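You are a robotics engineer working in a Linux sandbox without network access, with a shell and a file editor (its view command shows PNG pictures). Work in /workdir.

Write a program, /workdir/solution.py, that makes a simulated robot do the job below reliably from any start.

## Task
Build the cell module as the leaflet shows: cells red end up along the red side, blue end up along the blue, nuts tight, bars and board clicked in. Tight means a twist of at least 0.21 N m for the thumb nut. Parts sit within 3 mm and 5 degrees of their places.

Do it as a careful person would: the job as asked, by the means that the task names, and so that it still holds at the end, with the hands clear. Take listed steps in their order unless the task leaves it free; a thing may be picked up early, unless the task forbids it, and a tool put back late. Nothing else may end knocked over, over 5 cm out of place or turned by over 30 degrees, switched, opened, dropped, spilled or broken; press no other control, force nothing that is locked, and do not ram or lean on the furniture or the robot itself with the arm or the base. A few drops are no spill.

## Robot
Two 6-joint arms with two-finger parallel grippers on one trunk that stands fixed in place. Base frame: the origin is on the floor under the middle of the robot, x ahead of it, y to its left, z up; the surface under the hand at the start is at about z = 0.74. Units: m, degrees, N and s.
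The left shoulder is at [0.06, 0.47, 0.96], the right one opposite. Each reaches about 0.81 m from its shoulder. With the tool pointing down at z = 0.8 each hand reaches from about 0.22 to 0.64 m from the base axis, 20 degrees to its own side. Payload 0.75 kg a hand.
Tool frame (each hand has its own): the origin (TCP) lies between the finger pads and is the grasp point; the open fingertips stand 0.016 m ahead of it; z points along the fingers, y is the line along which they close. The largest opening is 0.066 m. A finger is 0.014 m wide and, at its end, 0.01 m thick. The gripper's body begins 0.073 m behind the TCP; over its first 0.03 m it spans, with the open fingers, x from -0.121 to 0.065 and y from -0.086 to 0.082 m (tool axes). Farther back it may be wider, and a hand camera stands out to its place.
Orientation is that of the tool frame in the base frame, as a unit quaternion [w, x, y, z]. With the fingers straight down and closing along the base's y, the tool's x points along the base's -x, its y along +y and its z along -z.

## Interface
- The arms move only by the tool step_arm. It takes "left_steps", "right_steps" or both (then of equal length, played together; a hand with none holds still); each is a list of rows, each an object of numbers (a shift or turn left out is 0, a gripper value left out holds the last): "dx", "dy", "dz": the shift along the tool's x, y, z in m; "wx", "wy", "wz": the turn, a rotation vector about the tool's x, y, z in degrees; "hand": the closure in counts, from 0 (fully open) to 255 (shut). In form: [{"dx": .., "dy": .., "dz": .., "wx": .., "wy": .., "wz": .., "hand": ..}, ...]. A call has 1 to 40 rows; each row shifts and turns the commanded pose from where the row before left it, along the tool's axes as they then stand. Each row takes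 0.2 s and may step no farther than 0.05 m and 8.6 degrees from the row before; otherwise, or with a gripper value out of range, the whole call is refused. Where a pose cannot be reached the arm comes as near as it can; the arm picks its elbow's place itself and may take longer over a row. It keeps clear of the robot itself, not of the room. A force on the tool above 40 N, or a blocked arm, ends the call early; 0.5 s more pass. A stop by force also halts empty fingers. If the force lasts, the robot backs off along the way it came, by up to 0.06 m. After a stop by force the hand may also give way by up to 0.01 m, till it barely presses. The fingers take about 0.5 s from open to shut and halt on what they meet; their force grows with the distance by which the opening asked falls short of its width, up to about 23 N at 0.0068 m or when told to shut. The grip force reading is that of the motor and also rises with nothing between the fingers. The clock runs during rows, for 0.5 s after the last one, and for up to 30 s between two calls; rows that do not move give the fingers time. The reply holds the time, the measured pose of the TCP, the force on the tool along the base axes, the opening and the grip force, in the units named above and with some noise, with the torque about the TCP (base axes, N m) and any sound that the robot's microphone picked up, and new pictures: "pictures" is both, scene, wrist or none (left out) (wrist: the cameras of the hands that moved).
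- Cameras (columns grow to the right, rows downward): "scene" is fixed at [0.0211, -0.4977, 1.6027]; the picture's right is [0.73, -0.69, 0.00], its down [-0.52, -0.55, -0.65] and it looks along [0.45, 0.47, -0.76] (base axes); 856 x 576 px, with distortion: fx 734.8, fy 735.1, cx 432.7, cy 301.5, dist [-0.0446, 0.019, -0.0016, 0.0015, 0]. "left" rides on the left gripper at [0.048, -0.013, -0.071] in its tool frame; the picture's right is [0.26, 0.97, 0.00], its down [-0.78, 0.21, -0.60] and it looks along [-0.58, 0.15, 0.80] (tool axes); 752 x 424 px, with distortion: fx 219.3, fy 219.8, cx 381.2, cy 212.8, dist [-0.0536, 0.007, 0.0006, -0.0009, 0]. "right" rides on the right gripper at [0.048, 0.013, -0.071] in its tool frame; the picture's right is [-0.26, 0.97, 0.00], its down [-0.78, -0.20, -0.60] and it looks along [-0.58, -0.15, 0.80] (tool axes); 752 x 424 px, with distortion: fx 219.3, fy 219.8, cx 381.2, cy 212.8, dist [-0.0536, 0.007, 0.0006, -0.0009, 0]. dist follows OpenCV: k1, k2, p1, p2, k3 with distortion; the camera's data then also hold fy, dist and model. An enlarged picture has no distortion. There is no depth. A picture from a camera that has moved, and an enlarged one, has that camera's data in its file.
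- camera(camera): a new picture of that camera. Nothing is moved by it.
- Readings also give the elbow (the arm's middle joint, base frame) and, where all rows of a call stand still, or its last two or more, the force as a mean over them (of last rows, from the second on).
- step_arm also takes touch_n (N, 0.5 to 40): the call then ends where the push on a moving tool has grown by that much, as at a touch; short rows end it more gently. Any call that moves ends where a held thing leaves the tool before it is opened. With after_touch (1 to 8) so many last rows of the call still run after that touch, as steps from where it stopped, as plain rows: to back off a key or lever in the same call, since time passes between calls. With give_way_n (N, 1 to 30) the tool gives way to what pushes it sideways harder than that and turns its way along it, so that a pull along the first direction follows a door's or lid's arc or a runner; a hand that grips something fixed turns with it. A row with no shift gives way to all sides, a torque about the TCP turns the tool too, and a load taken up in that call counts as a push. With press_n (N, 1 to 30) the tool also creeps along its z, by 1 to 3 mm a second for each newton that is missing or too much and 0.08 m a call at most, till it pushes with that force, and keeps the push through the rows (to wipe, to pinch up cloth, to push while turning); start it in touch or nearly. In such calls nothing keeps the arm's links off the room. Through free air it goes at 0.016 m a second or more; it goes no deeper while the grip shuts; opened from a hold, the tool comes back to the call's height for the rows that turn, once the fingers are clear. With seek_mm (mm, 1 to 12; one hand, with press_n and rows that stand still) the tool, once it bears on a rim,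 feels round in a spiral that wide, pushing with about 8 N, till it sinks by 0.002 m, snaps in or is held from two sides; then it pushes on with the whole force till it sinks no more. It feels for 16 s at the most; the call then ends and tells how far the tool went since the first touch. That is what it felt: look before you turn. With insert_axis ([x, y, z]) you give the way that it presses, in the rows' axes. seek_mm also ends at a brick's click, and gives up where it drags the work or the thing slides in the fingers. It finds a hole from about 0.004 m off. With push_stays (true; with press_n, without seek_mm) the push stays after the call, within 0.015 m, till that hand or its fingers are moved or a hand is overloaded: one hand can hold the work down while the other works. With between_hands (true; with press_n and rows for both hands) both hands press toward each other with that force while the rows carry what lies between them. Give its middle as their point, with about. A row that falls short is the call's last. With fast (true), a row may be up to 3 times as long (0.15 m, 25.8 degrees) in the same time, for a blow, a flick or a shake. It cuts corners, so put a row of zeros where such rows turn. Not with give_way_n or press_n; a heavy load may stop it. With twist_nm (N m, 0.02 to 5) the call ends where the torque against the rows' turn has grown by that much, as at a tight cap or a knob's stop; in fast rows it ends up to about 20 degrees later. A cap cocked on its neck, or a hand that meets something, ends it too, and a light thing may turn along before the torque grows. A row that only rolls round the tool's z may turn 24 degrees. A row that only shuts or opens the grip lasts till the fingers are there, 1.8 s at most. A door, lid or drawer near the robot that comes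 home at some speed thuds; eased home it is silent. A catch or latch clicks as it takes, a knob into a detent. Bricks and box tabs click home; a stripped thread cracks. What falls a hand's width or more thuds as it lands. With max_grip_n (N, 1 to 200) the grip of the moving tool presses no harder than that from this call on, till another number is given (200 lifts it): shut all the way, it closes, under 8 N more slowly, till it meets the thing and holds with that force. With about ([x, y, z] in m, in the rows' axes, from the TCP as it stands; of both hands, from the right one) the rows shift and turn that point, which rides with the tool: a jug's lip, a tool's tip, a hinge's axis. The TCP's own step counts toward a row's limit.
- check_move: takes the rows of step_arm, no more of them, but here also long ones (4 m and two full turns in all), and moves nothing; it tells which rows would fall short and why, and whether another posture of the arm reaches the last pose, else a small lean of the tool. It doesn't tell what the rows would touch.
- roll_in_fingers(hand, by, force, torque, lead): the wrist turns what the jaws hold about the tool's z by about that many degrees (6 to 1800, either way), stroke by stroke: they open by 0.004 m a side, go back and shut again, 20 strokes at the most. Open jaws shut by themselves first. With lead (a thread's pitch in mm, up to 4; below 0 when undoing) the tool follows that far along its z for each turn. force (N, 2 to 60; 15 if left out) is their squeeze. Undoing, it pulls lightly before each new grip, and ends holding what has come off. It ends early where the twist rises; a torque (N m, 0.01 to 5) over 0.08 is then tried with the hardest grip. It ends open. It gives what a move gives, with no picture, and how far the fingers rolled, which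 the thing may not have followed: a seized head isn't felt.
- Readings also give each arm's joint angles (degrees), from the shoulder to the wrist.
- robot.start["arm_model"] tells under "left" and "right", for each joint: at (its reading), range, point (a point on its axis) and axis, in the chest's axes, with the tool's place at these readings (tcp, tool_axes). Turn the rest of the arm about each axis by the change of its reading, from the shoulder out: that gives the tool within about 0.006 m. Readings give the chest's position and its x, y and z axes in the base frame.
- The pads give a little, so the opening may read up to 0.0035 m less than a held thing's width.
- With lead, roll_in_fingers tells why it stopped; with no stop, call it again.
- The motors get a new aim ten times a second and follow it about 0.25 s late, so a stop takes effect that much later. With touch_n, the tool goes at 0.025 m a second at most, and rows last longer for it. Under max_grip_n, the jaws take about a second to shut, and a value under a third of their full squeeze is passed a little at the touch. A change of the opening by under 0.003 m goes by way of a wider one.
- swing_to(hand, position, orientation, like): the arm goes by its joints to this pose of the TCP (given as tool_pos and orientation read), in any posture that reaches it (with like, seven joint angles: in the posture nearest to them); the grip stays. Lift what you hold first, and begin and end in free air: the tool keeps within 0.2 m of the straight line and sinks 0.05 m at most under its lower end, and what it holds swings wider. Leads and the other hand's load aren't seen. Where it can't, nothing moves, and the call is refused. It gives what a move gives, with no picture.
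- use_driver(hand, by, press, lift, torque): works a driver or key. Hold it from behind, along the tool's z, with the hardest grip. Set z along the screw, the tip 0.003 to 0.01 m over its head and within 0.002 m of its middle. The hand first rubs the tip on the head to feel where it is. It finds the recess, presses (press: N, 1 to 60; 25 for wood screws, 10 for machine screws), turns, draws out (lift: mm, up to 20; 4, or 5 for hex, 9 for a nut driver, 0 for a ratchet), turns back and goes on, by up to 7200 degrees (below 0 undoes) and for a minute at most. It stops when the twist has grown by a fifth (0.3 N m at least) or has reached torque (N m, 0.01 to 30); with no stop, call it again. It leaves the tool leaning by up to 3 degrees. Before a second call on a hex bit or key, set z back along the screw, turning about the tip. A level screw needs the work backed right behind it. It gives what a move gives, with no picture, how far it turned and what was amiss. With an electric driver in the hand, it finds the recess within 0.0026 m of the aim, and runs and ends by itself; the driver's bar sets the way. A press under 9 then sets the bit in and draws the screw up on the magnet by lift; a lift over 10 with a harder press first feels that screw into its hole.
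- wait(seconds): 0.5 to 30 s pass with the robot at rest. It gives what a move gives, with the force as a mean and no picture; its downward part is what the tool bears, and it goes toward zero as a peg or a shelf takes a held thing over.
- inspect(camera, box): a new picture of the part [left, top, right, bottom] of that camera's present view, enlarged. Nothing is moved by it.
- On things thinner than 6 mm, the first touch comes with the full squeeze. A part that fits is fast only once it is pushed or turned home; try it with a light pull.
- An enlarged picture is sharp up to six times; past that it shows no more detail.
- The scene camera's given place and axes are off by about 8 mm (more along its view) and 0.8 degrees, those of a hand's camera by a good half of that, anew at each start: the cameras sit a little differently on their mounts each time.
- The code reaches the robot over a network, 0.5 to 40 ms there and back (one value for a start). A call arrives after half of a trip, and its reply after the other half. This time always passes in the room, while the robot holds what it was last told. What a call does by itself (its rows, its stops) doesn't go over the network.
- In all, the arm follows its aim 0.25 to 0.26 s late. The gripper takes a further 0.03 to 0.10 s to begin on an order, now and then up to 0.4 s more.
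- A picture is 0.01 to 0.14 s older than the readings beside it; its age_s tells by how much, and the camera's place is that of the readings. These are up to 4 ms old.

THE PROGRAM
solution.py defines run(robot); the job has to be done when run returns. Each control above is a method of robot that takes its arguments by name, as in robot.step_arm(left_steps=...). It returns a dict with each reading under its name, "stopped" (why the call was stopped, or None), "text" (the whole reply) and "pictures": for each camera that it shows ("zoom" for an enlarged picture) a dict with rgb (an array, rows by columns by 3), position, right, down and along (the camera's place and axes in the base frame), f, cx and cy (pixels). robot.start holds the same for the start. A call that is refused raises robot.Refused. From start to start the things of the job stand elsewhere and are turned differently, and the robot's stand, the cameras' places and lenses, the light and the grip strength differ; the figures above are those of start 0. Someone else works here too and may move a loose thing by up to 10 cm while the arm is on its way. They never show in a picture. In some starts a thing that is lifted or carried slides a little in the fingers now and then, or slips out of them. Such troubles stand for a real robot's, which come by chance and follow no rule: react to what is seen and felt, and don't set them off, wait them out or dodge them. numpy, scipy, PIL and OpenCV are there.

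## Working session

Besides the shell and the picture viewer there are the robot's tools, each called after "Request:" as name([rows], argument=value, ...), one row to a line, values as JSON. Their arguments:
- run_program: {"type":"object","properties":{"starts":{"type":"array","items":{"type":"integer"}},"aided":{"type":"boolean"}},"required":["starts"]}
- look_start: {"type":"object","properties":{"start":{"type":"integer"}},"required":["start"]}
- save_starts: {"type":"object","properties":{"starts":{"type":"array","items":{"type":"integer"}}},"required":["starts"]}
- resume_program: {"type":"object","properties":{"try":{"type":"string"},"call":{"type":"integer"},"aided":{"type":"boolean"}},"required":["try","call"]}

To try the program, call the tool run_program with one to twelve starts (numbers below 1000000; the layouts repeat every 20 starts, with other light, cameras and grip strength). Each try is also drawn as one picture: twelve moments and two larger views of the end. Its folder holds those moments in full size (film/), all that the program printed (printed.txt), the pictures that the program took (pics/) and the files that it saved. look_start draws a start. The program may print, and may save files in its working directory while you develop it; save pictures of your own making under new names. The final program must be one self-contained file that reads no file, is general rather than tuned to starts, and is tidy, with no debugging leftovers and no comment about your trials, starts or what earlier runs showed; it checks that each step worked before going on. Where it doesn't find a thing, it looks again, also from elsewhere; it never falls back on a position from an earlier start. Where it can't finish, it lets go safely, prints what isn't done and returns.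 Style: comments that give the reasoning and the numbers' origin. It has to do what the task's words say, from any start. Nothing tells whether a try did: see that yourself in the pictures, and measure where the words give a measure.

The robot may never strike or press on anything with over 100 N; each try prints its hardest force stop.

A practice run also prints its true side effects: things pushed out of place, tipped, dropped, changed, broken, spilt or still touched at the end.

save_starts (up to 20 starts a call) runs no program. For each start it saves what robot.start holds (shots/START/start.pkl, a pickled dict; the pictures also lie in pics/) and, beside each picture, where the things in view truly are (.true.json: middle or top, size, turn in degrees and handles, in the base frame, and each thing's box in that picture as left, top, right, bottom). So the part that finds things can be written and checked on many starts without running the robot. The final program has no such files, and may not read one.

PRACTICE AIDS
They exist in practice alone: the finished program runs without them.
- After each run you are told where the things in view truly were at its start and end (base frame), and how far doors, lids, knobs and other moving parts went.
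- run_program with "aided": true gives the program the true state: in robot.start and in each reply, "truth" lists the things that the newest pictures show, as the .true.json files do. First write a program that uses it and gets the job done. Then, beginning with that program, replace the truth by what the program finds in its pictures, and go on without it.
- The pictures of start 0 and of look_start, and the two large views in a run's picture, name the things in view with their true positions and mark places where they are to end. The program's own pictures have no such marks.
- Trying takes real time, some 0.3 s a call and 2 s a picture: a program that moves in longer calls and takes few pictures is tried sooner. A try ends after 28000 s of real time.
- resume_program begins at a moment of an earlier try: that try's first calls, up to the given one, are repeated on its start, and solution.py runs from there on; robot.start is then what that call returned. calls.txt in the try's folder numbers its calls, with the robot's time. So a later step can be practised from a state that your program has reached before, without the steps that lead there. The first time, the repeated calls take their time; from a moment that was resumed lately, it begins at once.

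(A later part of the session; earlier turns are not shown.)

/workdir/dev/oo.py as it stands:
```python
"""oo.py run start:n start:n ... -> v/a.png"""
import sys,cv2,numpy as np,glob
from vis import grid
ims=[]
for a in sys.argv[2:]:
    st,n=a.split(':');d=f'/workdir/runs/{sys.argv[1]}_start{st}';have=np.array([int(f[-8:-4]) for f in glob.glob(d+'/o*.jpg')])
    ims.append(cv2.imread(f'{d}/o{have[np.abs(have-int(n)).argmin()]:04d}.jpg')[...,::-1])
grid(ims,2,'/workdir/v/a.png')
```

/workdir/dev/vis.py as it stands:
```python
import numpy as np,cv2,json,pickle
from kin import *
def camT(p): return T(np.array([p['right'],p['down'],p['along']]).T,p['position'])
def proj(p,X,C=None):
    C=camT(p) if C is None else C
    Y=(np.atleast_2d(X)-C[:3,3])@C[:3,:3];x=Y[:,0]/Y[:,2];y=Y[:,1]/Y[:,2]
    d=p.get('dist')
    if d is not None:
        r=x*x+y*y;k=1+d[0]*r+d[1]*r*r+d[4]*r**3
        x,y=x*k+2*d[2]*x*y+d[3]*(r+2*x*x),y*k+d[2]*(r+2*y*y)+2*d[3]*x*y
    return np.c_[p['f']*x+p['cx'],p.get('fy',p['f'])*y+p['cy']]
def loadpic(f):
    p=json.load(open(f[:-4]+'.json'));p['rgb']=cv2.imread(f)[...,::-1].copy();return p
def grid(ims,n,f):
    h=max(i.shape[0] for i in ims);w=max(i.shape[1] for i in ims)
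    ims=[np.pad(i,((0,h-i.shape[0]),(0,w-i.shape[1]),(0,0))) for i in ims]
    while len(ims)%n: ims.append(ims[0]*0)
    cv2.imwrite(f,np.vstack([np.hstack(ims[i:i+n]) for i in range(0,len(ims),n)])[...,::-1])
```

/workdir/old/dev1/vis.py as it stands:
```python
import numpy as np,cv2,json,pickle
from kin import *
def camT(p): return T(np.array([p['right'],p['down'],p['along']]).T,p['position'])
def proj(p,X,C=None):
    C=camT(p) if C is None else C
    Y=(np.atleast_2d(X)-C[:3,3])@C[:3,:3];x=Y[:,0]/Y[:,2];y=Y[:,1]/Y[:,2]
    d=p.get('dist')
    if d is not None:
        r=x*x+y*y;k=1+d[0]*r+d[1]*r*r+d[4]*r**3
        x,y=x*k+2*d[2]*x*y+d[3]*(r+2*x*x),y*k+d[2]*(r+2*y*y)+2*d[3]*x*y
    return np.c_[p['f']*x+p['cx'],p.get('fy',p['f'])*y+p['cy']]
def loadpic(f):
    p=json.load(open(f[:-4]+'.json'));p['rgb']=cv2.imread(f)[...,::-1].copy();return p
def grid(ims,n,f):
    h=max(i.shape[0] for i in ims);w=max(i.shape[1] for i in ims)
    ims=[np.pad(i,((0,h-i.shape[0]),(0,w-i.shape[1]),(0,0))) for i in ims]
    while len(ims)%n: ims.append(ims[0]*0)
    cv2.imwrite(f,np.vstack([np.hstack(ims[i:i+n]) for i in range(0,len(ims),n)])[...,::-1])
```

Request:
run_program(starts=[200,201,202,203,204,205,206,207,208,209,210,211])

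```text
start 200: the program ran to its end; ended at 1386 s after 946 calls; force stops 0; side effects: none; picture: runs/028_start200/film.png
truly, at the start (base frame, m): black cell holder middle [0.356, -0.038, 0.788], turned 84.0 degrees; round cell middle [0.339, 0.288, 0.775], turned 59.0 degrees; round cell middle [0.457, 0.302, 0.78], turned -76.0 degrees; round cell middle [0.469, 0.253, 0.78], turned -76.0 degrees; round cell middle [0.324, 0.088, 0.775], turned -92.0 degrees; round cell middle [0.498, 0.364, 0.78], turned -76.0 degrees; round cell middle [0.51, 0.315, 0.78], turned -76.0 degrees; round cell middle [0.522, 0.267, 0.78], turned -76.0 degrees; round cell middle [0.513, -0.029, 0.775], turned 141.0 degrees; cooling strip middle [0.527, 0.107, 0.762], turned 43.0 degrees; white top holder middle [0.372, -0.243, 0.756], turned -62.0 degrees; thumb nut middle [0.463, -0.114, 0.749], turned 174.0 degrees; red collector bar middle [0.49, -0.405, 0.755], turned 101.0 degrees; thumb nut middle [0.536, -0.279, 0.749], turned -122.0 degrees; blue collector bar middle [0.593, -0.28, 0.755], turned -79.0 degrees; green monitor board middle [0.502, -0.183, 0.764], turned -88.0 degrees
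truly, at the end (base frame, m): black cell holder middle [0.361, -0.048, 0.788], turned 77.0 degrees; round cell middle [0.393, -0.016, 0.781], turned 6.0 degrees; round cell middle [0.329, -0.08, 0.781], turned 152.0 degrees; round cell middle [0.381, -0.066, 0.781], turned -115.0 degrees; round cell middle [0.375, -0.092, 0.781], turned -21.0 degrees; round cell middle [0.335, -0.055, 0.781], turned 118.0 degrees; round cell middle [0.341, -0.03, 0.781], turned 118.0 degrees; round cell middle [0.387, -0.041, 0.781], turned -115.0 degrees; round cell middle [0.347, -0.005, 0.781], turned 141.0 degrees; cooling strip middle [0.361, -0.048, 0.768], turned -103.0 degrees; white top holder middle [0.36, -0.048, 0.824], turned 76.0 degrees; thumb nut middle [0.377, 0.02, 0.83], turned -80.0 degrees; red collector bar middle [0.387, -0.054, 0.837], turned 77.0 degrees; thumb nut middle [0.345, -0.116, 0.831], turned -40.0 degrees; blue collector bar middle [0.334, -0.042, 0.836], turned -103.0 degrees; green monitor board middle [0.36, -0.048, 0.848], turned -103.0 degrees
left []

start 201: the program ran to its end; ended at 1413 s after 984 calls; force stops 0; side effects: none; picture: runs/028_start201/film.png
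truly, at the start (base frame, m): black cell holder middle [0.326, 0.051, 0.788], turned -87.0 degrees; round cell middle [0.339, 0.448, 0.775], turned -99.0 degrees; round cell middle [0.352, 0.325, 0.78], turned -90.0 degrees; round cell middle [0.352, 0.275, 0.78], turned -90.0 degrees; round cell middle [0.274, 0.189, 0.775], turned 176.0 degrees; round cell middle [0.538, 0.272, 0.775], turned 90.0 degrees; round cell middle [0.407, 0.325, 0.78], turned -90.0 degrees; round cell middle [0.407, 0.275, 0.78], turned -90.0 degrees; round cell middle [0.41, 0.059, 0.775], turned -147.0 degrees; cooling strip middle [0.561, -0.17, 0.762], turned 160.0 degrees; white top holder middle [0.335, -0.263, 0.756], turned -121.0 degrees; thumb nut middle [0.438, 0.129, 0.749], turned -89.0 degrees; red collector bar middle [0.442, -0.198, 0.755], turned -95.0 degrees; thumb nut middle [0.413, -0.035, 0.749], turned -135.0 degrees; blue collector bar middle [0.53, -0.265, 0.755], turned 83.0 degrees; green monitor board middle [0.495, -0.031, 0.764], turned -96.0 degrees
truly, at the end (base frame, m): black cell holder middle [0.326, 0.051, 0.788], turned -87.0 degrees; round cell middle [0.303, 0.037, 0.781], turned 177.0 degrees; round cell middle [0.304, 0.011, 0.781], turned -129.0 degrees; round cell middle [0.349, 0.09, 0.781], turned 140.0 degrees; round cell middle [0.301, 0.088, 0.781], turned -117.0 degrees; round cell middle [0.35, 0.065, 0.781], turned -22.0 degrees; round cell middle [0.352, 0.013, 0.781], turned 135.0 degrees; round cell middle [0.351, 0.039, 0.781], turned 117.0 degrees; round cell middle [0.302, 0.062, 0.781], turned 175.0 degrees; cooling strip middle [0.327, 0.051, 0.768], turned -87.0 degrees; white top holder middle [0.327, 0.05, 0.824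], turned -87.0 degrees; thumb nut middle [0.323, 0.121, 0.831], turned -134.0 degrees; red collector bar middle [0.3, 0.049, 0.837], turned -87.0 degrees; thumb nut middle [0.329, -0.019, 0.83], turned 61.0 degrees; blue collector bar middle [0.355, 0.052, 0.836], turned 93.0 degrees; green monitor board middle [0.327, 0.05, 0.848], turned -87.0 degrees
left []

start 202: the program ran to its end; ended at 1087 s after 589 calls; force stops 0; side effects: none; picture: runs/028_start202/film.png
truly, at the start (base frame, m): black cell holder middle [0.436, -0.086, 0.788], turned -93.0 degrees; round cell middle [0.378, 0.261, 0.775], turned 169.0 degrees; round cell middle [0.452, 0.225, 0.78], turned -90.0 degrees; round cell middle [0.452, 0.175, 0.78], turned -90.0 degrees; round cell middle [0.501, 0.042, 0.775], turned -5.0 degrees; round cell middle [0.652, 0.225, 0.775], turned -53.0 degrees; round cell middle [0.507, 0.225, 0.78], turned -90.0 degrees; round cell middle [0.507, 0.175, 0.78], turned -90.0 degrees; round cell middle [0.694, -0.071, 0.775], turned 160.0 degrees; cooling strip middle [0.607, 0.145, 0.762], turned -148.0 degrees; white top holder middle [0.431, -0.324, 0.756], turned -90.0 degrees; thumb nut middle [0.609, -0.034, 0.749], turned 128.0 degrees; red collector bar middle [0.522, -0.184, 0.755], turned 90.0 degrees; thumb nut middle [0.615, -0.236, 0.749], turned -76.0 degrees; blue collector bar middle [0.55, -0.418, 0.755], turned 57.0 degrees; green monitor board middle [0.569, -0.16, 0.764], turned -82.0 degrees
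truly, at the end (base frame, m): black cell holder middle [0.436, -0.081, 0.788], turned -94.0 degrees; round cell middle [0.378, 0.261, 0.775], turned 169.0 degrees; round cell middle [0.413, -0.066, 0.781], turned -66.0 degrees; round cell middle [0.411, -0.093, 0.781], turned 89.0 degrees; round cell middle [0.415, -0.04, 0.781], turned 3.0 degrees; round cell middle [0.461, -0.07, 0.781], turned 112.0 degrees; round cell middle [0.463, -0.044, 0.781], turned 138.0 degrees; round cell middle [0.409, -0.118, 0.781], turned 156.0 degrees; round cell middle [0.459, -0.096, 0.781], turned 160.0 degrees; cooling strip middle [0.436, -0.081, 0.768], turned 86.0 degrees; white top holder middle [0.431, -0.324, 0.756], turned -90.0 degrees; thumb nut middle [0.609, -0.034, 0.749], turned 128.0 degrees; red collector bar middle [0.522, -0.184, 0.755], turned 90.0 degrees; thumb nut middle [0.615, -0.236, 0.749], turned -76.0 degrees; blue collector bar middle [0.55, -0.418, 0.755], turned 57.0 degrees; green monitor board middle [0.569, -0.16, 0.764], turned -82.0 degrees
Stopped the cell lies where no hand can get at it
left ['cells, blue end up', 'top holder', 'nuts', 'bars', 'board']

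start 203: the program ran to its end; ended at 2119 s after 1687 calls; force stops 0; side effects: none; picture: runs/028_start203/film.png
truly, at the start (base frame, m): black cell holder middle [0.382, -0.172, 0.788], turned -141.0 degrees; round cell middle [0.349, 0.307, 0.775], turned 35.0 degrees; round cell middle [0.375, 0.142, 0.78], turned -109.0 degrees; round cell middle [0.358, 0.094, 0.78], turned -109.0 degrees; round cell middle [0.342, 0.047, 0.78], turned -109.0 degrees; round cell middle [0.424, 0.302, 0.775], turned 104.0 degrees; round cell middle [0.427, 0.123, 0.78], turned -109.0 degrees; round cell middle [0.41, 0.076, 0.78], turned -109.0 degrees; round cell middle [0.596, -0.093, 0.775], turned -16.0 degrees; cooling strip middle [0.55, 0.079, 0.762], turned 3.0 degrees; white top holder middle [0.412, -0.462, 0.756], turned -72.0 degrees; thumb nut middle [0.538, -0.149, 0.749], turned -2.0 degrees; red collector bar middle [0.597, -0.423, 0.755], turned 72.0 degrees; thumb nut middle [0.648, -0.324, 0.749], turned -153.0 degrees; blue collector bar middle [0.441, -0.298, 0.755], turned -177.0 degrees; green monitor board middle [0.612, -0.174, 0.764], turned -53.0 degrees
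truly, at the end (base frame, m): black cell holder middle [0.385, -0.172, 0.788], turned -139.0 degrees; round cell middle [0.372, -0.215, 0.781], turned -47.0 degrees; round cell middle [0.431, -0.164, 0.781], turned 106.0 degrees; round cell middle [0.38, -0.145, 0.781], turned -129.0 degrees; round cell middle [0.4, -0.128, 0.781], turned 150.0 degrees; round cell middle [0.392, -0.198, 0.781], turned -89.0 degrees; round cell middle [0.412, -0.181, 0.781], turned 100.0 degrees; round cell middle [0.36, -0.161, 0.781], turned -128.0 degrees; round cell middle [0.341, -0.179, 0.781], turned 142.0 degrees; cooling strip middle [0.386, -0.172, 0.768], turned 41.0 degrees; white top holder middle [0.385, -0.172, 0.824], turned -139.0 degrees; red collector bar middle [0.367, -0.151, 0.836], turned -139.0 degrees; thumb nut middle [0.332, -0.217, 0.83], turned -115.0 degrees; blue collector bar middle [0.403, -0.192, 0.837], turned -140.0 degrees; green monitor board middle [0.368, -0.419, 0.743], turned -115.0 degrees; cell rack middle [0.392, 0.109, 0.751], turned -109.0 degrees
Stopped the board wouldn't go in
left ['board']

start 204: the program ran to its end; ended at 1884 s after 1222 calls; force stops 0; side effects: none; picture: runs/028_start204/film.png
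truly, at the start (base frame, m): black cell holder middle [0.395, 0.055, 0.788], turned -6.0 degrees; round cell middle [0.349, 0.368, 0.775], turned -115.0 degrees; round cell middle [0.373, 0.316, 0.78], turned -111.0 degrees; round cell middle [0.355, 0.269, 0.78], turned -111.0 degrees; round cell middle [0.338, 0.223, 0.78], turned -111.0 degrees; round cell middle [0.442, 0.344, 0.78], turned -111.0 degrees; round cell middle [0.424, 0.297, 0.78], turned -111.0 degrees; round cell middle [0.407, 0.25, 0.78], turned -111.0 degrees; round cell middle [0.526, 0.119, 0.775], turned -140.0 degrees; cooling strip middle [0.366, -0.08, 0.762], turned 135.0 degrees; white top holder middle [0.384, -0.239, 0.756], turned 81.0 degrees; thumb nut middle [0.457, -0.047, 0.749], turned -96.0 degrees; red collector bar middle [0.549, -0.19, 0.755], turned 157.0 degrees; thumb nut middle [0.655, -0.105, 0.749], turned -146.0 degrees; blue collector bar middle [0.53, -0.361, 0.755], turned 118.0 degrees; green monitor board middle [0.599, 0.032, 0.764], turned -105.0 degrees
truly, at the end (base frame, m): black cell holder middle [0.391, 0.07, 0.788], turned 3.0 degrees; round cell middle [0.379, 0.046, 0.781], turned 101.0 degrees; round cell middle [0.354, 0.045, 0.781], turned 69.0 degrees; round cell middle [0.351, 0.093, 0.781], turned -98.0 degrees; round cell middle [0.377, 0.094, 0.781], turned 37.0 degrees; round cell middle [0.429, 0.096, 0.781], turned -95.0 degrees; round cell middle [0.406, 0.047, 0.781], turned 150.0 degrees; round cell middle [0.431, 0.049, 0.781], turned -74.0 degrees; round cell middle [0.403, 0.095, 0.781], turned -140.0 degrees; cooling strip middle [0.391, 0.071, 0.768], turned 3.0 degrees; white top holder middle [0.391, 0.071, 0.824],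 turned 3.0 degrees; thumb nut middle [0.321, 0.067, 0.831], turned -112.0 degrees; red collector bar middle [0.393, 0.043, 0.836], turned -177.0 degrees; thumb nut middle [0.461, 0.074, 0.83], turned -1.0 degrees; blue collector bar middle [0.39, 0.098, 0.837], turned 3.0 degrees; green monitor board middle [0.391, 0.071, 0.848], turned -177.0 degrees
left []

start 205: the program ran to its end; ended at 1476 s after 981 calls; force stops 0; side effects: none; picture: runs/028_start205/film.png
truly, at the start (base frame, m): black cell holder middle [0.367, -0.1, 0.788], turned -3.0 degrees; round cell middle [0.494, 0.221, 0.775], turned -155.0 degrees; round cell middle [0.355, 0.179, 0.78], turned -90.0 degrees; round cell middle [0.354, 0.129, 0.78], turned -90.0 degrees; round cell middle [0.354, 0.079, 0.78], turned -90.0 degrees; round cell middle [0.552, 0.217, 0.775], turned 34.0 degrees; round cell middle [0.41, 0.179, 0.78], turned -90.0 degrees; round cell middle [0.409, 0.129, 0.78], turned -90.0 degrees; round cell middle [0.488, 0.092, 0.775], turned -2.0 degrees; cooling strip middle [0.575, 0.028, 0.762], turned 117.0 degrees; white top holder middle [0.386, -0.245, 0.756], turned -153.0 degrees; thumb nut middle [0.531, -0.244, 0.749], turned -14.0 degrees; red collector bar middle [0.476, -0.364, 0.755], turned 28.0 degrees; thumb nut middle [0.629, -0.337, 0.749], turned 126.0 degrees; blue collector bar middle [0.537, -0.094, 0.755], turned -75.0 degrees; green monitor board middle [0.605, -0.214, 0.764], turned -83.0 degrees
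truly, at the end (base frame, m): black cell holder middle [0.368, -0.1, 0.788], turned -3.0 degrees; round cell middle [0.405, -0.125, 0.781], turned 99.0 degrees; round cell middle [0.33, -0.074, 0.781], turned 88.0 degrees; round cell middle [0.379, -0.124, 0.781], turned 26.0 degrees; round cell middle [0.328, -0.121, 0.781], turned -67.0 degrees; round cell middle [0.382, -0.077, 0.781], turned -69.0 degrees; round cell middle [0.354, -0.123, 0.781], turned -1.0 degrees; round cell middle [0.357, -0.075, 0.781], turned 55.0 degrees; round cell middle [0.408, -0.078, 0.781], turned -42.0 degrees; cooling strip middle [0.368, -0.1, 0.768], turned 177.0 degrees; white top holder middle [0.368, -0.099, 0.824], turned -3.0 degrees; thumb nut middle [0.298, -0.096, 0.83], turned -106.0 degrees; red collector bar middle [0.366, -0.127, 0.837], turned 177.0 degrees; thumb nut middle [0.438, -0.104, 0.83], turned 166.0 degrees; blue collector bar middle [0.369, -0.072, 0.836], turned -3.0 degrees; green monitor board middle [0.368, -0.099, 0.848], turned -3.0 degrees
left []

start 206: the program ran to its end; ended at 1418 s after 925 calls; force stops 0; side effects: none; picture: runs/028_start206/film.png
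truly, at the start (base frame, m): black cell holder middle [0.441, -0.133, 0.788], turned -92.0 degrees; round cell middle [0.287, 0.273, 0.775], turned -179.0 degrees; round cell middle [0.402, 0.175, 0.78], turned -90.0 degrees; round cell middle [0.402, 0.125, 0.78], turned -90.0 degrees; round cell middle [0.402, 0.075, 0.78], turned -90.0 degrees; round cell middle [0.457, 0.225, 0.78], turned -90.0 degrees; round cell middle [0.457, 0.175, 0.78], turned -90.0 degrees; round cell middle [0.457, 0.125, 0.78], turned -90.0 degrees; round cell middle [0.584, -0.029, 0.775], turned 61.0 degrees; cooling strip middle [0.602, -0.37, 0.762], turned -60.0 degrees; white top holder middle [0.327, -0.322, 0.756], turned -98.0 degrees; thumb nut middle [0.595, -0.263, 0.749], turned -173.0 degrees; red collector bar middle [0.417, -0.368, 0.755], turned -102.0 degrees; thumb nut middle [0.537, -0.122, 0.749], turned 77.0 degrees; blue collector bar middle [0.496, -0.409, 0.755], turned -56.0 degrees; green monitor board middle [0.642, -0.175, 0.764], turned -76.0 degrees
truly, at the end (base frame, m): black cell holder middle [0.441, -0.134, 0.788], turned -92.0 degrees; round cell middle [0.464, -0.149, 0.781], turned -141.0 degrees; round cell middle [0.415, -0.172, 0.781], turned -45.0 degrees; round cell middle [0.419, -0.095, 0.781], turned -151.0 degrees; round cell middle [0.416, -0.147, 0.781], turned -80.0 degrees; round cell middle [0.417, -0.121, 0.781], turned -56.0 degrees; round cell middle [0.466, -0.097, 0.781], turned 139.0 degrees; round cell middle [0.463, -0.174, 0.781], turned 161.0 degrees; white top holder middle [0.441, -0.135, 0.824], turned -92.0 degrees; thumb nut middle [0.443, -0.064, 0.83], turned -128.0 degrees; red collector bar middle [0.413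, -0.134, 0.836], turned -92.0 degrees; thumb nut middle [0.438, -0.204, 0.83], turned -25.0 degrees; blue collector bar middle [0.468, -0.136, 0.837], turned -92.0 degrees; green monitor board middle [0.441, -0.135, 0.848], turned -92.0 degrees; cell rack middle [0.43, 0.15, 0.751], turned -90.0 degrees
left []

start 207: the program ran to its end; ended at 1547 s after 1055 calls; force stops 0; side effects: none; picture: runs/028_start207/film.png
truly, at the start (base frame, m): black cell holder middle [0.379, -0.086, 0.788], turned 138.0 degrees; round cell middle [0.336, 0.242, 0.775], turned 161.0 degrees; round cell middle [0.357, 0.154, 0.78], turned -76.0 degrees; round cell middle [0.369, 0.105, 0.78], turned -76.0 degrees; round cell middle [0.381, 0.057, 0.78], turned -76.0 degrees; round cell middle [0.399, 0.216, 0.78], turned -76.0 degrees; round cell middle [0.411, 0.167, 0.78], turned -76.0 degrees; round cell middle [0.423, 0.118, 0.78], turned -76.0 degrees; round cell middle [0.572, 0.001, 0.775], turned 30.0 degrees; cooling strip middle [0.559, -0.125, 0.762], turned -36.0 degrees; white top holder middle [0.345, -0.488, 0.756], turned 132.0 degrees; thumb nut middle [0.579, -0.302, 0.749], turned -42.0 degrees; red collector bar middle [0.352, -0.247, 0.755], turned 73.0 degrees; thumb nut middle [0.405, -0.353, 0.749], turned 177.0 degrees; blue collector bar middle [0.455, -0.293, 0.755], turned -103.0 degrees; green monitor board middle [0.52, -0.281, 0.764], turned -91.0 degrees
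truly, at the end (base frame, m): black cell holder middle [0.376, -0.092, 0.788], turned 138.0 degrees; round cell middle [0.363, -0.048, 0.781], turned -1.0 degrees; round cell middle [0.369, -0.118, 0.781], turned 13.0 degrees; round cell middle [0.401, -0.083, 0.781], turned -15.0 degrees; round cell middle [0.421, -0.1, 0.781], turned 133.0 degrees; round cell middle [0.388, -0.135, 0.781], turned 79.0 degrees; round cell middle [0.35, -0.101, 0.781], turned 161.0 degrees; round cell middle [0.382, -0.065, 0.781], turned -73.0 degrees; round cell middle [0.331, -0.084, 0.781], turned 61.0 degrees; cooling strip middle [0.375, -0.092, 0.768], turned -42.0 degrees; white top holder middle [0.375, -0.092, 0.824], turned 138.0 degrees; thumb nut middle [0.324, -0.045, 0.83], turned -104.0 degrees; red collector bar middle [0.393, -0.072, 0.837], turned 138.0 degrees; thumb nut middle [0.428, -0.139, 0.831], turned -119.0 degrees; blue collector bar middle [0.356, -0.112, 0.836], turned -42.0 degrees; green monitor board middle [0.375, -0.092, 0.848], turned -42.0 degrees
left []

start 208: the program ran to its end; ended at 1492 s after 1020 calls; force stops 0; side effects: none; picture: runs/028_start208/film.png
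truly, at the start (base frame, m): black cell holder middle [0.411, -0.071, 0.788], turned -10.0 degrees; round cell middle [0.311, 0.185, 0.775], turned -25.0 degrees; round cell middle [0.39, 0.183, 0.78], turned -94.0 degrees; round cell middle [0.387, 0.133, 0.78], turned -94.0 degrees; round cell middle [0.384, 0.083, 0.78], turned -94.0 degrees; round cell middle [0.42, 0.313, 0.775], turned -137.0 degrees; round cell middle [0.445, 0.18, 0.78], turned -94.0 degrees; round cell middle [0.442, 0.13, 0.78], turned -94.0 degrees; round cell middle [0.559, -0.006, 0.775], turned 105.0 degrees; cooling strip middle [0.556, 0.205, 0.762], turned 72.0 degrees; white top holder middle [0.46, -0.439, 0.756], turned 108.0 degrees; thumb nut middle [0.464, -0.182, 0.749], turned -93.0 degrees; red collector bar middle [0.605, -0.307, 0.755], turned 16.0 degrees; thumb nut middle [0.606, -0.417, 0.749], turned 21.0 degrees; blue collector bar middle [0.379, -0.216, 0.755], turned -17.0 degrees; green monitor board middle [0.615, -0.108, 0.764], turned -64.0 degrees
truly, at the end (base frame, m): black cell holder middle [0.411, -0.07, 0.788], turned -9.0 degrees; round cell middle [0.42, -0.095, 0.781], turned -120.0 degrees; round cell middle [0.376, -0.04, 0.781], turned 92.0 degrees; round cell middle [0.395, -0.091, 0.781], turned 164.0 degrees; round cell middle [0.369, -0.087, 0.781], turned -71.0 degrees; round cell middle [0.446, -0.099, 0.781], turned -162.0 degrees; round cell middle [0.402, -0.044, 0.781], turned 44.0 degrees; round cell middle [0.428, -0.048, 0.781], turned 52.0 degrees; cooling strip middle [0.411, -0.07, 0.768], turned 171.0 degrees; white top holder middle [0.411, -0.069, 0.824], turned -9.0 degrees; thumb nut middle [0.48, -0.081, 0.83],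 turned -62.0 degrees; red collector bar middle [0.407, -0.096, 0.837], turned -9.0 degrees; thumb nut middle [0.342, -0.058, 0.831], turned 51.0 degrees; blue collector bar middle [0.416, -0.042, 0.836], turned 171.0 degrees; green monitor board middle [0.411, -0.069, 0.848], turned -9.0 degrees; cell rack middle [0.415, 0.155, 0.751], turned -94.0 degrees
left []

start 209: the program ran to its end; ended at 1595 s after 1073 calls; force stops 2, the hardest at 40 N; side effects: none; picture: runs/028_start209/film.png
truly, at the start (base frame, m): black cell holder middle [0.309, -0.068, 0.788], turned 62.0 degrees; round cell middle [0.376, 0.307, 0.775], turned -166.0 degrees; round cell middle [0.382, 0.188, 0.78], turned -87.0 degrees; round cell middle [0.385, 0.138, 0.78], turned -87.0 degrees; round cell middle [0.387, 0.088, 0.78], turned -87.0 degrees; round cell middle [0.579, 0.207, 0.775], turned -76.0 degrees; round cell middle [0.437, 0.191, 0.78], turned -87.0 degrees; round cell middle [0.439, 0.141, 0.78], turned -87.0 degrees; round cell middle [0.441, -0.215, 0.775], turned 22.0 degrees; cooling strip middle [0.517, 0.043, 0.762], turned -110.0 degrees; white top holder middle [0.315, -0.355, 0.756], turned -78.0 degrees; thumb nut middle [0.429, -0.068, 0.749], turned -101.0 degrees; red collector bar middle [0.407, -0.354, 0.755], turned -89.0 degrees; thumb nut middle [0.482, -0.074, 0.749], turned -179.0 degrees; blue collector bar middle [0.509, -0.268, 0.755], turned 85.0 degrees; green monitor board middle [0.568, -0.109, 0.764], turned -88.0 degrees
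truly, at the end (base frame, m): black cell holder middle [0.307, -0.063, 0.788], turned 63.0 degrees; round cell middle [0.346, -0.039, 0.781], turned -74.0 degrees; round cell middle [0.269, -0.086, 0.781], turned 7.0 degrees; round cell middle [0.304, -0.017, 0.781], turned 95.0 degrees; round cell middle [0.334, -0.062, 0.781], turned -128.0 degrees; round cell middle [0.323, -0.085, 0.781], turned -130.0 degrees; round cell middle [0.28, -0.063, 0.781], turned 100.0 degrees; round cell middle [0.292, -0.04, 0.781], turned 118.0 degrees; round cell middle [0.311, -0.108, 0.781], turned 159.0 degrees; cooling strip middle [0.307, -0.063, 0.768], turned -117.0 degrees; white top holder middle [0.307, -0.062, 0.824], turned 63.0 degrees; thumb nut middle [0.276, -0.126, 0.831], turned -121.0 degrees; red collector bar middle [0.331, -0.075, 0.837], turned 63.0 degrees; thumb nut middle [0.339, -0.001, 0.83], turned -21.0 degrees; blue collector bar middle [0.282, -0.05, 0.836], turned 63.0 degrees; green monitor board middle [0.307, -0.062, 0.848], turned -117.0 degrees
left []

start 210: the program ran to its end; ended at 1500 s after 1002 calls; force stops 0; side effects: none; picture: runs/028_start210/film.png
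truly, at the start (base frame, m): black cell holder middle [0.378, -0.11, 0.788], turned 10.0 degrees; round cell middle [0.333, 0.084, 0.775], turned 20.0 degrees; round cell middle [0.437, 0.179, 0.78], turned -78.0 degrees; round cell middle [0.447, 0.13, 0.78], turned -78.0 degrees; round cell middle [0.457, 0.081, 0.78], turned -78.0 degrees; round cell middle [0.481, 0.239, 0.78], turned -78.0 degrees; round cell middle [0.491, 0.19, 0.78], turned -78.0 degrees; round cell middle [0.501, 0.141, 0.78], turned -78.0 degrees; round cell middle [0.568, 0.007, 0.775], turned 33.0 degrees; cooling strip middle [0.47, 0.009, 0.762], turned 18.0 degrees; white top holder middle [0.349, -0.356, 0.756], turned -112.0 degrees; thumb nut middle [0.645, -0.307, 0.749], turned -2.0 degrees; red collector bar middle [0.454, -0.351, 0.755], turned 72.0 degrees; thumb nut middle [0.578, -0.328, 0.749], turned 140.0 degrees; blue collector bar middle [0.513, -0.154, 0.755], turned 104.0 degrees; green monitor board middle [0.603, -0.236, 0.764], turned -56.0 degrees
truly, at the end (base frame, m): black cell holder middle [0.379, -0.117, 0.788], turned 5.0 degrees; round cell middle [0.342, -0.144, 0.781], turned 58.0 degrees; round cell middle [0.368, -0.142, 0.781], turned -149.0 degrees; round cell middle [0.394, -0.14, 0.781], turned 1.0 degrees; round cell middle [0.42, -0.137, 0.781], turned -138.0 degrees; round cell middle [0.39, -0.092, 0.781], turned 68.0 degrees; round cell middle [0.338, -0.096, 0.781], turned 87.0 degrees; round cell middle [0.364, -0.094, 0.781], turned 51.0 degrees; round cell middle [0.416, -0.09, 0.781], turned -70.0 degrees; cooling strip middle [0.379, -0.117, 0.768], turned -175.0 degrees; white top holder middle [0.379, -0.116, 0.824], turned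 4.0 degrees; thumb nut middle [0.449, -0.111, 0.83], turned -36.0 degrees; red collector bar middle [0.381, -0.144, 0.837], turned -175.0 degrees; thumb nut middle [0.309, -0.122, 0.83], turned 147.0 degrees; blue collector bar middle [0.377, -0.089, 0.836], turned -176.0 degrees; green monitor board middle [0.379, -0.116, 0.848], turned 5.0 degrees
left []

start 211: the program ran to its end; ended at 1421 s after 969 calls; force stops 1, the hardest at 40 N; side effects: none; picture: runs/028_start211/film.png
truly, at the start (base frame, m): black cell holder middle [0.398, -0.064, 0.788], turned -32.0 degrees; round cell middle [0.303, 0.301, 0.775], turned 64.0 degrees; round cell middle [0.44, 0.19, 0.78], turned -89.0 degrees; round cell middle [0.441, 0.14, 0.78], turned -89.0 degrees; round cell middle [0.442, 0.09, 0.78], turned -89.0 degrees; round cell middle [0.494, 0.241, 0.78], turned -89.0 degrees; round cell middle [0.495, 0.191, 0.78], turned -89.0 degrees; round cell middle [0.496, 0.141, 0.78], turned -89.0 degrees; round cell middle [0.497, 0.091, 0.78], turned -89.0 degrees; cooling strip middle [0.57, 0.006, 0.762], turned -28.0 degrees; white top holder middle [0.339, -0.262, 0.756], turned -83.0 degrees; thumb nut middle [0.475, -0.21, 0.749], turned -99.0 degrees; red collector bar middle [0.461, -0.381, 0.755], turned 134.0 degrees; thumb nut middle [0.693, -0.268, 0.749], turned -94.0 degrees; blue collector bar middle [0.55, -0.331, 0.755], turned -74.0 degrees; green monitor board middle [0.616, -0.189, 0.764], turned -111.0 degrees
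truly, at the end (base frame, m): black cell holder middle [0.398, -0.067, 0.788], turned -32.0 degrees; round cell middle [0.4, -0.04, 0.781], turned -137.0 degrees; round cell middle [0.378, -0.026, 0.781], turned 74.0 degrees; round cell middle [0.396, -0.094, 0.781], turned -156.0 degrees; round cell middle [0.352, -0.066, 0.781], turned 53.0 degrees; round cell middle [0.422, -0.054, 0.781], turned 5.0 degrees; round cell middle [0.444, -0.067, 0.781], turned 23.0 degrees; round cell middle [0.418, -0.107, 0.781], turned 177.0 degrees; round cell middle [0.374, -0.08, 0.781], turned -69.0 degrees; cooling strip middle [0.397, -0.067, 0.768], turned 148.0 degrees; white top holder middle [0.398, -0.067, 0.824], turned -32.0 degrees; thumb nut middle [0.338, -0.029, 0.831], turned 63.0 degrees; red collector bar middle [0.384, -0.09, 0.837], turned 148.0 degrees; thumb nut middle [0.457, -0.104, 0.83], turned -71.0 degrees; blue collector bar middle [0.413, -0.043, 0.837], turned -32.0 degrees; green monitor board middle [0.398, -0.067, 0.848], turned -32.0 degrees
left []
```

```bash
cd /workdir; dev/S 028 170 12
```

```text
== 028_start200
  !#934 heard: pop
END [] 3 cpu 132
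== 028_start201
317 t=507 TROUBLE the cell slipped out of the left hand
330 t=524 searched []
END [] 3 cpu 146
== 028_start202
281 t=503 TROUBLE the cell slipped out of the right hand
294 t=524 searched []
363 t=664 searched []
532 t=956 TROUBLE the cell lies where no hand can get at it
546 t=980 searched []
546 t=980 TROUBLE the cell lies where no hand can get at it
559 t=1009 searched []
559 t=1009 TROUBLE the cell lies where no hand can get at it
572 t=1039 searched []
572 t=1039 TROUBLE the cell lies where no hand can get at it
587 t=1071 searched []
587 t=1071 TROUBLE the cell lies where no hand can get at it
== 028_start203
1164 t=1570 TROUBLE the board wouldn't go in
1292 t=1702 TROUBLE the board wouldn't go in
1422 t=1838 TROUBLE the board wouldn't go in
1548 t=1964 TROUBLE the board wouldn't go in
1670 t=2087 TROUBLE the board wouldn't go in
STOPPED the board wouldn't go in
END ['board'] 2 cpu 204
== 028_start204
133 t=235 TROUBLE the left arm was stopped: stopped in row 8 (left hand): the held thing left the tool; the commanded pose is now the measured one
145 t=252 searched []
723 t=1154 drawn 0.0071 (-4.7 25.6 -0.0)
1165 t=1780 TROUBLE the board wasn't between the fingers
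1177 t=1797 searched []
END [] 3 cpu 210
== 028_start205
33 t=88 TROUBLE the strip was no longer where it had been seen
END [] 3 cpu 158
== 028_start206
END [] 3 cpu 145
== 028_start207
201 t=335 TROUBLE the right arm was stopped: stopped in row 8 (right hand): the held thing left the tool; the commanded pose is now the measured one
213 t=353 searched []
558 t=882 TROUBLE the right arm was stopped: stopped in row 9 (right hand): the held thing left the tool; the commanded pose is now the measured one
571 t=899 searched []
  !#1015 heard: pop
END [] 3 cpu 176
== 028_start208
  !#968 heard: pop
  !#1006 heard: pop
END [] 3 cpu 150
== 028_start209
36 t=98 TROUBLE the left arm was stopped: stopped in row 5 (left hand): the force on the tool passed its limit at 40 N (the readings are from after the stop); the command
333 t=511 searched []
  !#663 heard: thud / stops so far: 1, the hardest at 40 N
663 t=1037 TROUBLE the nut slipped out of the right hand
675 t=1052 searched []
977 t=1456 TROUBLE the red bar wasn't between the fingers
989 t=1473 searched []
END [] 3 cpu 173
== 028_start210
491 t=830 TROUBLE the top was no longer where it had been seen
END [] 3 cpu 153
== 028_start211
33 t=90 TROUBLE the strip was no longer where it had been seen
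42 t=105 TROUBLE the left arm was stopped: stopped in row 3 (left hand): the force on the tool passed its limit at 40 N (the readings are from after the stop); the comman
END [] 3 cpu 157
```

```bash
cd /workdir; dev/W 028 202 255 370 200; echo ...; dev/W 028 202 520 548 200; python dev/oo.py 028 202:280 202:285 202:294 202:362 202:535 202:546
```

```text
   look#256 4 cell=1.00/0.98/0.7 
256 t=457 deliver left 0 inf 4.266
   look#260 4 cell=0.94/0.97/0.7 
   bare 1 141
270 t=474 fetch cell right 0 cost 1.236 (342.2 -4.4 775.1)
   look#275 10 cell=0.65/0.96/1.0 
280 t=502 took cell [-1.3 -0.0 -1.2|0.0 0.1 0.0] 0.0198
281 t=503 TROUBLE the cell slipped out of the right hand
  !#282 stopped in row 1 (right hand): the held thing left the tool; the commanded pose is now the measured one
   ranked#285 cell x1 1.76R(339.1 -5.0 775.0)t0 y0 1.70S(779.2 -179.4 772.5)t123 y-90
   ranked#294 cell x3 1.85R(339.4 -4.7 775.0)t0 y-7 1.85R(339.3 -4.7 774.9)t0 y-1 1.85R(339.4 -4.6 775.0)t0 y-5 1.84R(339.4 -4.7 775.0)t0 y-6
294 t=524 recognised cell 1.853
294 t=524 searched []
294 t=524 fetch cell right 0 cost 1.246 (339.4 -4.7 775.0)
   look#299 5 cell=0.00/0.16/0.5 ('GONE', ['cell'])
302 t=542 took cell [0.7 -0.7 -0.2|0.1 0.2 -0.0] 0.0198
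   look#304 5 cell=0.96/0.99/0.7 
304 t=543 deliver right 0 1.567 inf
   look#308 11 cell=0.62/0.94/0.5 cell=0.97/0.96/0.8 
   look#311 8 cell=0.61/0.82/0.6 
312 t=558 above [0.2 -0.4 18.5|0.0 0.1 0.2]
321 t=565 sunk [-1.8 0.4 0.2|0.1 0.2 0.2] 0
323 t=566 held part not found
323 t=566 seen [-1.4 -0.3 0.5|0.4 0.2 0.3]
   look#327 7 cell=0.53/0.85/0.3 
327 t=570 left [-0.3 -0.1 0.2|0.2 -0.6 0.0] verdict 3 0
   look#330 13 strip=1.00/0.34/0.6 
   ranked#330 cell x1 1.26S(443.9 -259.7 782.9)t151 y18 1.13S(398.5 -274.0 775.7)t41 y-155
   ranked#339 cell x3 0.85R(442.3 -297.5 774.8)t180 y24 0.85R(441.9 -317.3 774.7)t180 y-1 0.77R(403.0 -292.6 775.0)t0 y1 0.76R(460.7 -321.6 774.8)t180 y-8
   ranked#341 cell x1 1.76S(413.5 -27.1 784.2)t22 y20 1.66S(767.2 -166.7 785.7)t134 y-88
   look#347 13 cell=0.43/0.83/0.9 cell=0.69/0.87/0.8 
   look#350 7 cell=0.66/0.68/0.9 cell=0.56/0.69/0.8 cell=0.87/0.49/1.0 
   ranked#350 cell x3 1.17S(422.1 -25.7 783.4)t26 y-10 0.75S(435.7 -84.2 822.6)t67 y-124 0.66S(442.0 -56.1 810.3)t89 y-125 0.59S(438.6 -64.7 827.5)t66 y-95
   ranked#352 cell x1 1.57S(776.0 -114.9 774.9)t124 y-89 1.30R(467.9 -278.0 774.9)t180 y11
   ranked#363 cell x3 1.72S(772.2 -163.7 780.0)t127 y-97 1.57S(767.1 -123.5 787.3)t127 y-102 1.29S(765.2 -120.4 782.3)t111 y-79 1.10R(766.0 -184.0 775.0)t180 y0
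363 t=664 recognised cell 1.721
363 t=664 searched []
363 t=664 fetch cell left 0 cost 7.931 (508.7 227.3 779.9)
...
526 t=951 sunk [-0.8 0.7 0.3|0.1 0.1 0.0] 0
   look#528 9 cell=0.73/0.94/0.4 
528 t=952 seen [0.1 -0.2 1.0|-0.1 -1.0 -0.0]
532 t=956 left [0.7 -1.0 0.3|-0.3 -0.6 -0.0] verdict 3 0
532 t=956 clear cell inf (772.9 -164.1 779.3)
532 t=956 TROUBLE the cell lies where no hand can get at it
   ranked#535 cell x1 1.72S(765.3 -174.9 787.6)t127 y-88 1.33S(768.5 -123.5 778.3)t113 y-79
   ranked#546 cell x3 1.71S(770.7 -153.4 783.0)t135 y-84 1.67S(769.6 -141.0 784.3)t132 y-91 1.32S(765.4 -132.9 780.8)t107 y-83 1.29S(767.6 -131.3 777.0)t106 y-80
546 t=980 recognised cell 1.705
546 t=980 searched []
546 t=980 clear cell inf (770.7 -153.4 783.0)
546 t=980 TROUBLE the cell lies where no hand can get at it
   ranked#548 cell x1 1.72S(766.4 -125.2 788.4)t128 y-94 1.37S(767.8 -133.1 778.6)t109 y-87
```

View /workdir/v/a.png

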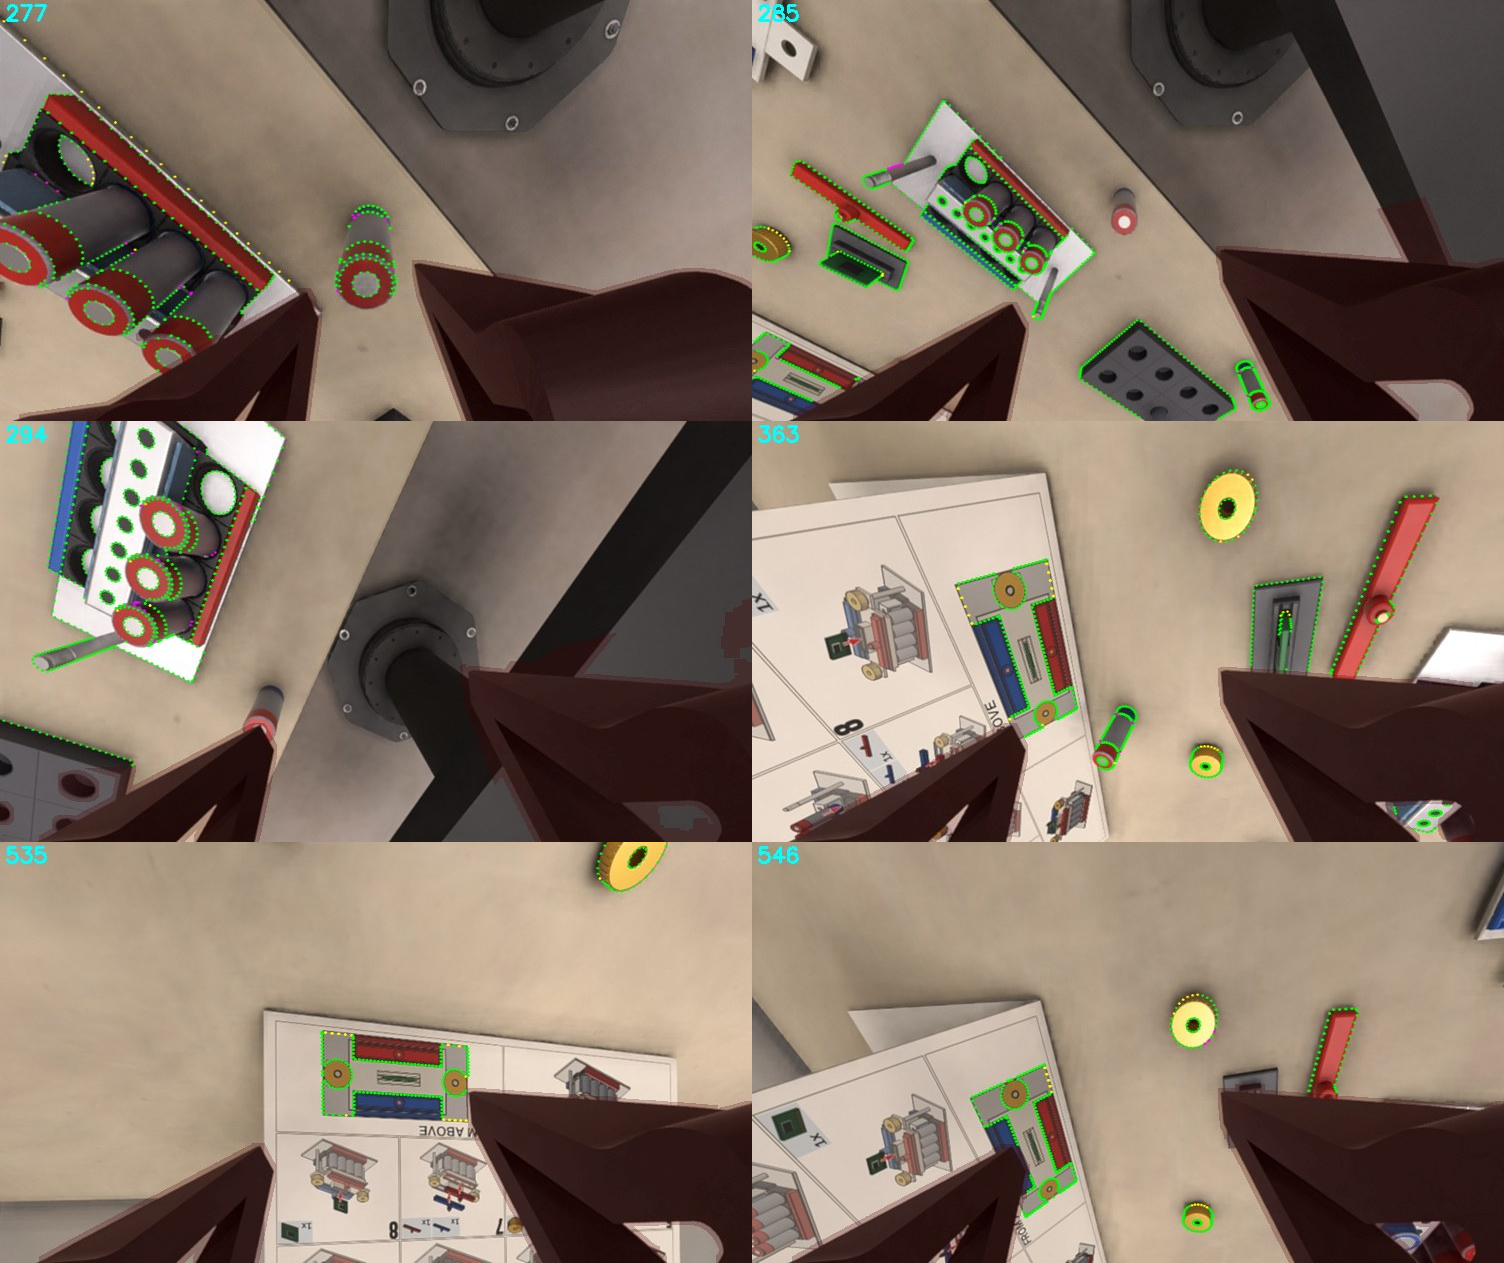

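```bash
cd /workdir; grep -n "fetch board" runs/028_start203/log.txt; dev/W 028 203 1005 1100 200
```

```text
488:1016 t=1402 fetch board right 16 cost 2.935 (605.8 -185.1 763.8)
   look#1007 5 blue bar=0.75/0.98/0.7 nut=0.62/0.80/0.6 cell=0.00/0.34/0.2 cell=0.06/0.23/0.2 
1008 t=1395 above [1.6 -0.9 10.8|0.0 -0.2 -0.1]
  !#1012 heard: snap
1012 t=1398 sunk [1.7 0.2 0.4|0.1 -0.2 -0.0] 1
   look#1016 6 nut=0.57/0.98/0.6 nut=0.56/0.84/0.7 cell=0.00/0.24/0.2 
1016 t=1402 left [0.0 -0.4 0.0|0.8 0.2 -0.0] verdict 3 2
1016 t=1402 fetch board right 16 cost 2.935 (605.8 -185.1 763.8)
1025 t=1417 took board [0.8 -0.1 1.1|-0.1 0.1 -0.0] 0.0388
   look#1027 3 board=0.87/0.89/0.6 
1027 t=1419 deliver right 16 2.416 inf
   look#1031 6 board=0.84/0.92/0.6 nut=0.53/0.91/0.8 
   look#1033 6 board=0.88/0.88/0.6 nut=0.59/0.85/0.8 cell=0.00/1.02/0.2 cell=0.00/0.22/0.1 
1034 t=1431 above [0.2 -0.4 15.8|-0.1 -0.1 0.0]
1050 t=1449 sunk [-1.3 15.4 -9.9|0.6 0.2 -1.4] 0
   look#1052 6 blue bar=0.65/0.99/0.7 board=0.06/0.43/0.3 nut=0.62/0.98/0.6 nut=0.50/0.89/0.6 cell=0.00/0.39/0.3 
1052 t=1450 held part not found
1052 t=1450 seen [-2.3 11.6 -10.0|0.3 0.0 -1.0]
   look#1055 5 board=0.22/0.46/0.3 board=0.62/0.48/0.3 board=0.03/0.38/0.6 nut=0.55/0.83/0.8 
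1055 t=1456 slid [-30.8 2.6 2.0|-6.7 -37.8 6.9]
1056 t=1458 above [1.3 -1.9 14.9|0.0 0.2 -0.2]
1065 t=1466 sunk [0.9 -4.9 -12.5|-0.0 -0.2 0.4] 0
   look#1067 5 board=0.79/0.90/0.6 board=0.28/0.80/0.2 
1067 t=1466 held part not found
1067 t=1466 seen [-1.0 -5.5 -11.7|-0.6 -0.6 0.3]
   look#1070 7 board=0.28/0.77/0.2 board=0.28/0.78/0.2 leaflet=0.67/0.73/0.3 board=0.36/0.85/0.6 
1070 t=1472 held part not found
1071 t=1474 above [1.1 0.6 15.5|0.1 0.1 -0.1]
1080 t=1480 sunk [-0.8 -1.9 -9.7|-0.2 0.5 0.0] 0
   look#1082 5 board=0.44/0.85/0.6 board=0.44/0.86/0.6 board=0.32/0.83/0.3 
1082 t=1481 held part not found
1082 t=1481 seen [-3.0 -3.6 -9.2|-0.6 0.5 0.1]
   look#1085 6 leaflet=0.60/0.70/0.4 board=0.48/0.89/0.6 
1086 t=1489 above [1.0 1.8 16.4|0.1 0.1 -0.1]
1098 t=1500 sunk [-0.3 -3.0 -8.1|-2.7 -0.1 -0.1] 0
   look#1100 6 board=0.29/0.82/0.3 
1100 t=1501 held part not found
1100 t=1501 seen [-2.2 -4.1 -6.9|-2.7 -0.2 0.2]
```

```bash
cd /workdir; awk '{n=substr($1,2)+0; if ($1=="goal" && p) print; else p=(n>=1034 && n<=1051); if (p && $1!="goal") print}' runs/028_start203/spy.txt | cut -c1-150; python dev/oo.py 028 203:1031 203:1033 203:1052 203:1055 203:1067 203:1100
```

```text
  #1034 t=1431 step_arm r 3  [0.3872, -0.1678, 0.8819] F [1.4, 0.0, 4.6] w 0.0388 
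  #1035 t=1432 step_arm r 1  [0.3874, -0.1677, 0.8789] F [1.1, 1.0, 4.8] w 0.0388 
      goal 12.8 [-0.1 -0.4 12.8|-0.1 -0.1 0.0]
  #1036 t=1432 step_arm r 1  [0.3881, -0.1674, 0.877] F [4.0, 0.9, 7.0] w 0.0388 
      goal 9.8 [-1.0 -0.0 10.8|0.1 0.1 0.0]
  #1037 t=1433 step_arm r 1  [0.3885, -0.1666, 0.8766] F [2.7, 0.3, 10.8] w 0.0388 
      goal 6.8 [-2.0 -0.5 10.4|-0.1 0.4 -0.2]
  #1038 t=1434 step_arm r 3  [0.3881, -0.1669, 0.8758] F [1.8, 2.0, 13.7] w 0.039 
  #1039 t=1436 step_arm r 5  [0.3875, -0.1667, 0.8753] F [-3.0, -0.3, 18.3] w 0.039 
  #1040 t=1438 step_arm r 8  [0.3894, -0.1713, 0.8726] F [3.5, 4.4, 22.4] w 0.0398 
  #1041 t=1439 step_arm r 1  [0.3902, -0.172, 0.8724] F [-2.8, -4.5, 10.0] w 0.0398 
      goal 3.3 [0.3 5.0 6.2|0.5 0.2 0.1]
  #1042 t=1440 step_arm r 1  [0.3913, -0.171, 0.8722] F [-0.1, -4.2, 16.2] w 0.0397 
      goal 0.3 [-1.4 4.6 6.0|-0.0 0.4 -0.5]
  #1043 t=1441 step_arm r 3  [0.3911, -0.1707, 0.8723] F [-3.3, -2.4, 11.7] w 0.0397 
  #1044 t=1442 step_arm r 5  [0.3917, -0.1727, 0.8716] F [4.1, 2.1, 18.8] w 0.0397 
  #1045 t=1444 step_arm r 8  [0.3977, -0.1832, 0.8624] F [9.7, 4.6, 16.4] w 0.041 
  #1046 t=1445 step_arm r 1  [0.3988, -0.1823, 0.8621] F [3.3, -6.1, 9.9] w 0.0397 
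      goal -7.0 [0.4 18.8 -4.0|1.1 0.1 -1.4]
  #1047 t=1446 step_arm r 1  [0.3998, -0.1815, 0.8617] F [3.5, -6.6, 13.8] w 0.0392 
      goal -10.0 [-1.2 18.4 -4.4|0.6 0.5 -1.9]
  #1048 t=1447 step_arm r 3  [0.4003, -0.1817, 0.8614] F [4.5, -2.7, 11.8] w 0.0395 
  #1049 t=1449 step_arm r 5  [0.4012, -0.1842, 0.8575] F [8.0, -0.8, 13.4] w 0.0395 
  #1050 t=1449 step_arm r 1  [0.3981, -0.179, 0.8562] F [3.9, -2.8, 8.5] w 0.0395 
      goal -11.9 [-1.3 15.4 -9.9|0.6 0.2 -1.4]
  #1051 t=1450 step_arm r 1  [0.3963, -0.1777, 0.8564] F [-6.1, -3.6, -2.0] w 0.0393 
```

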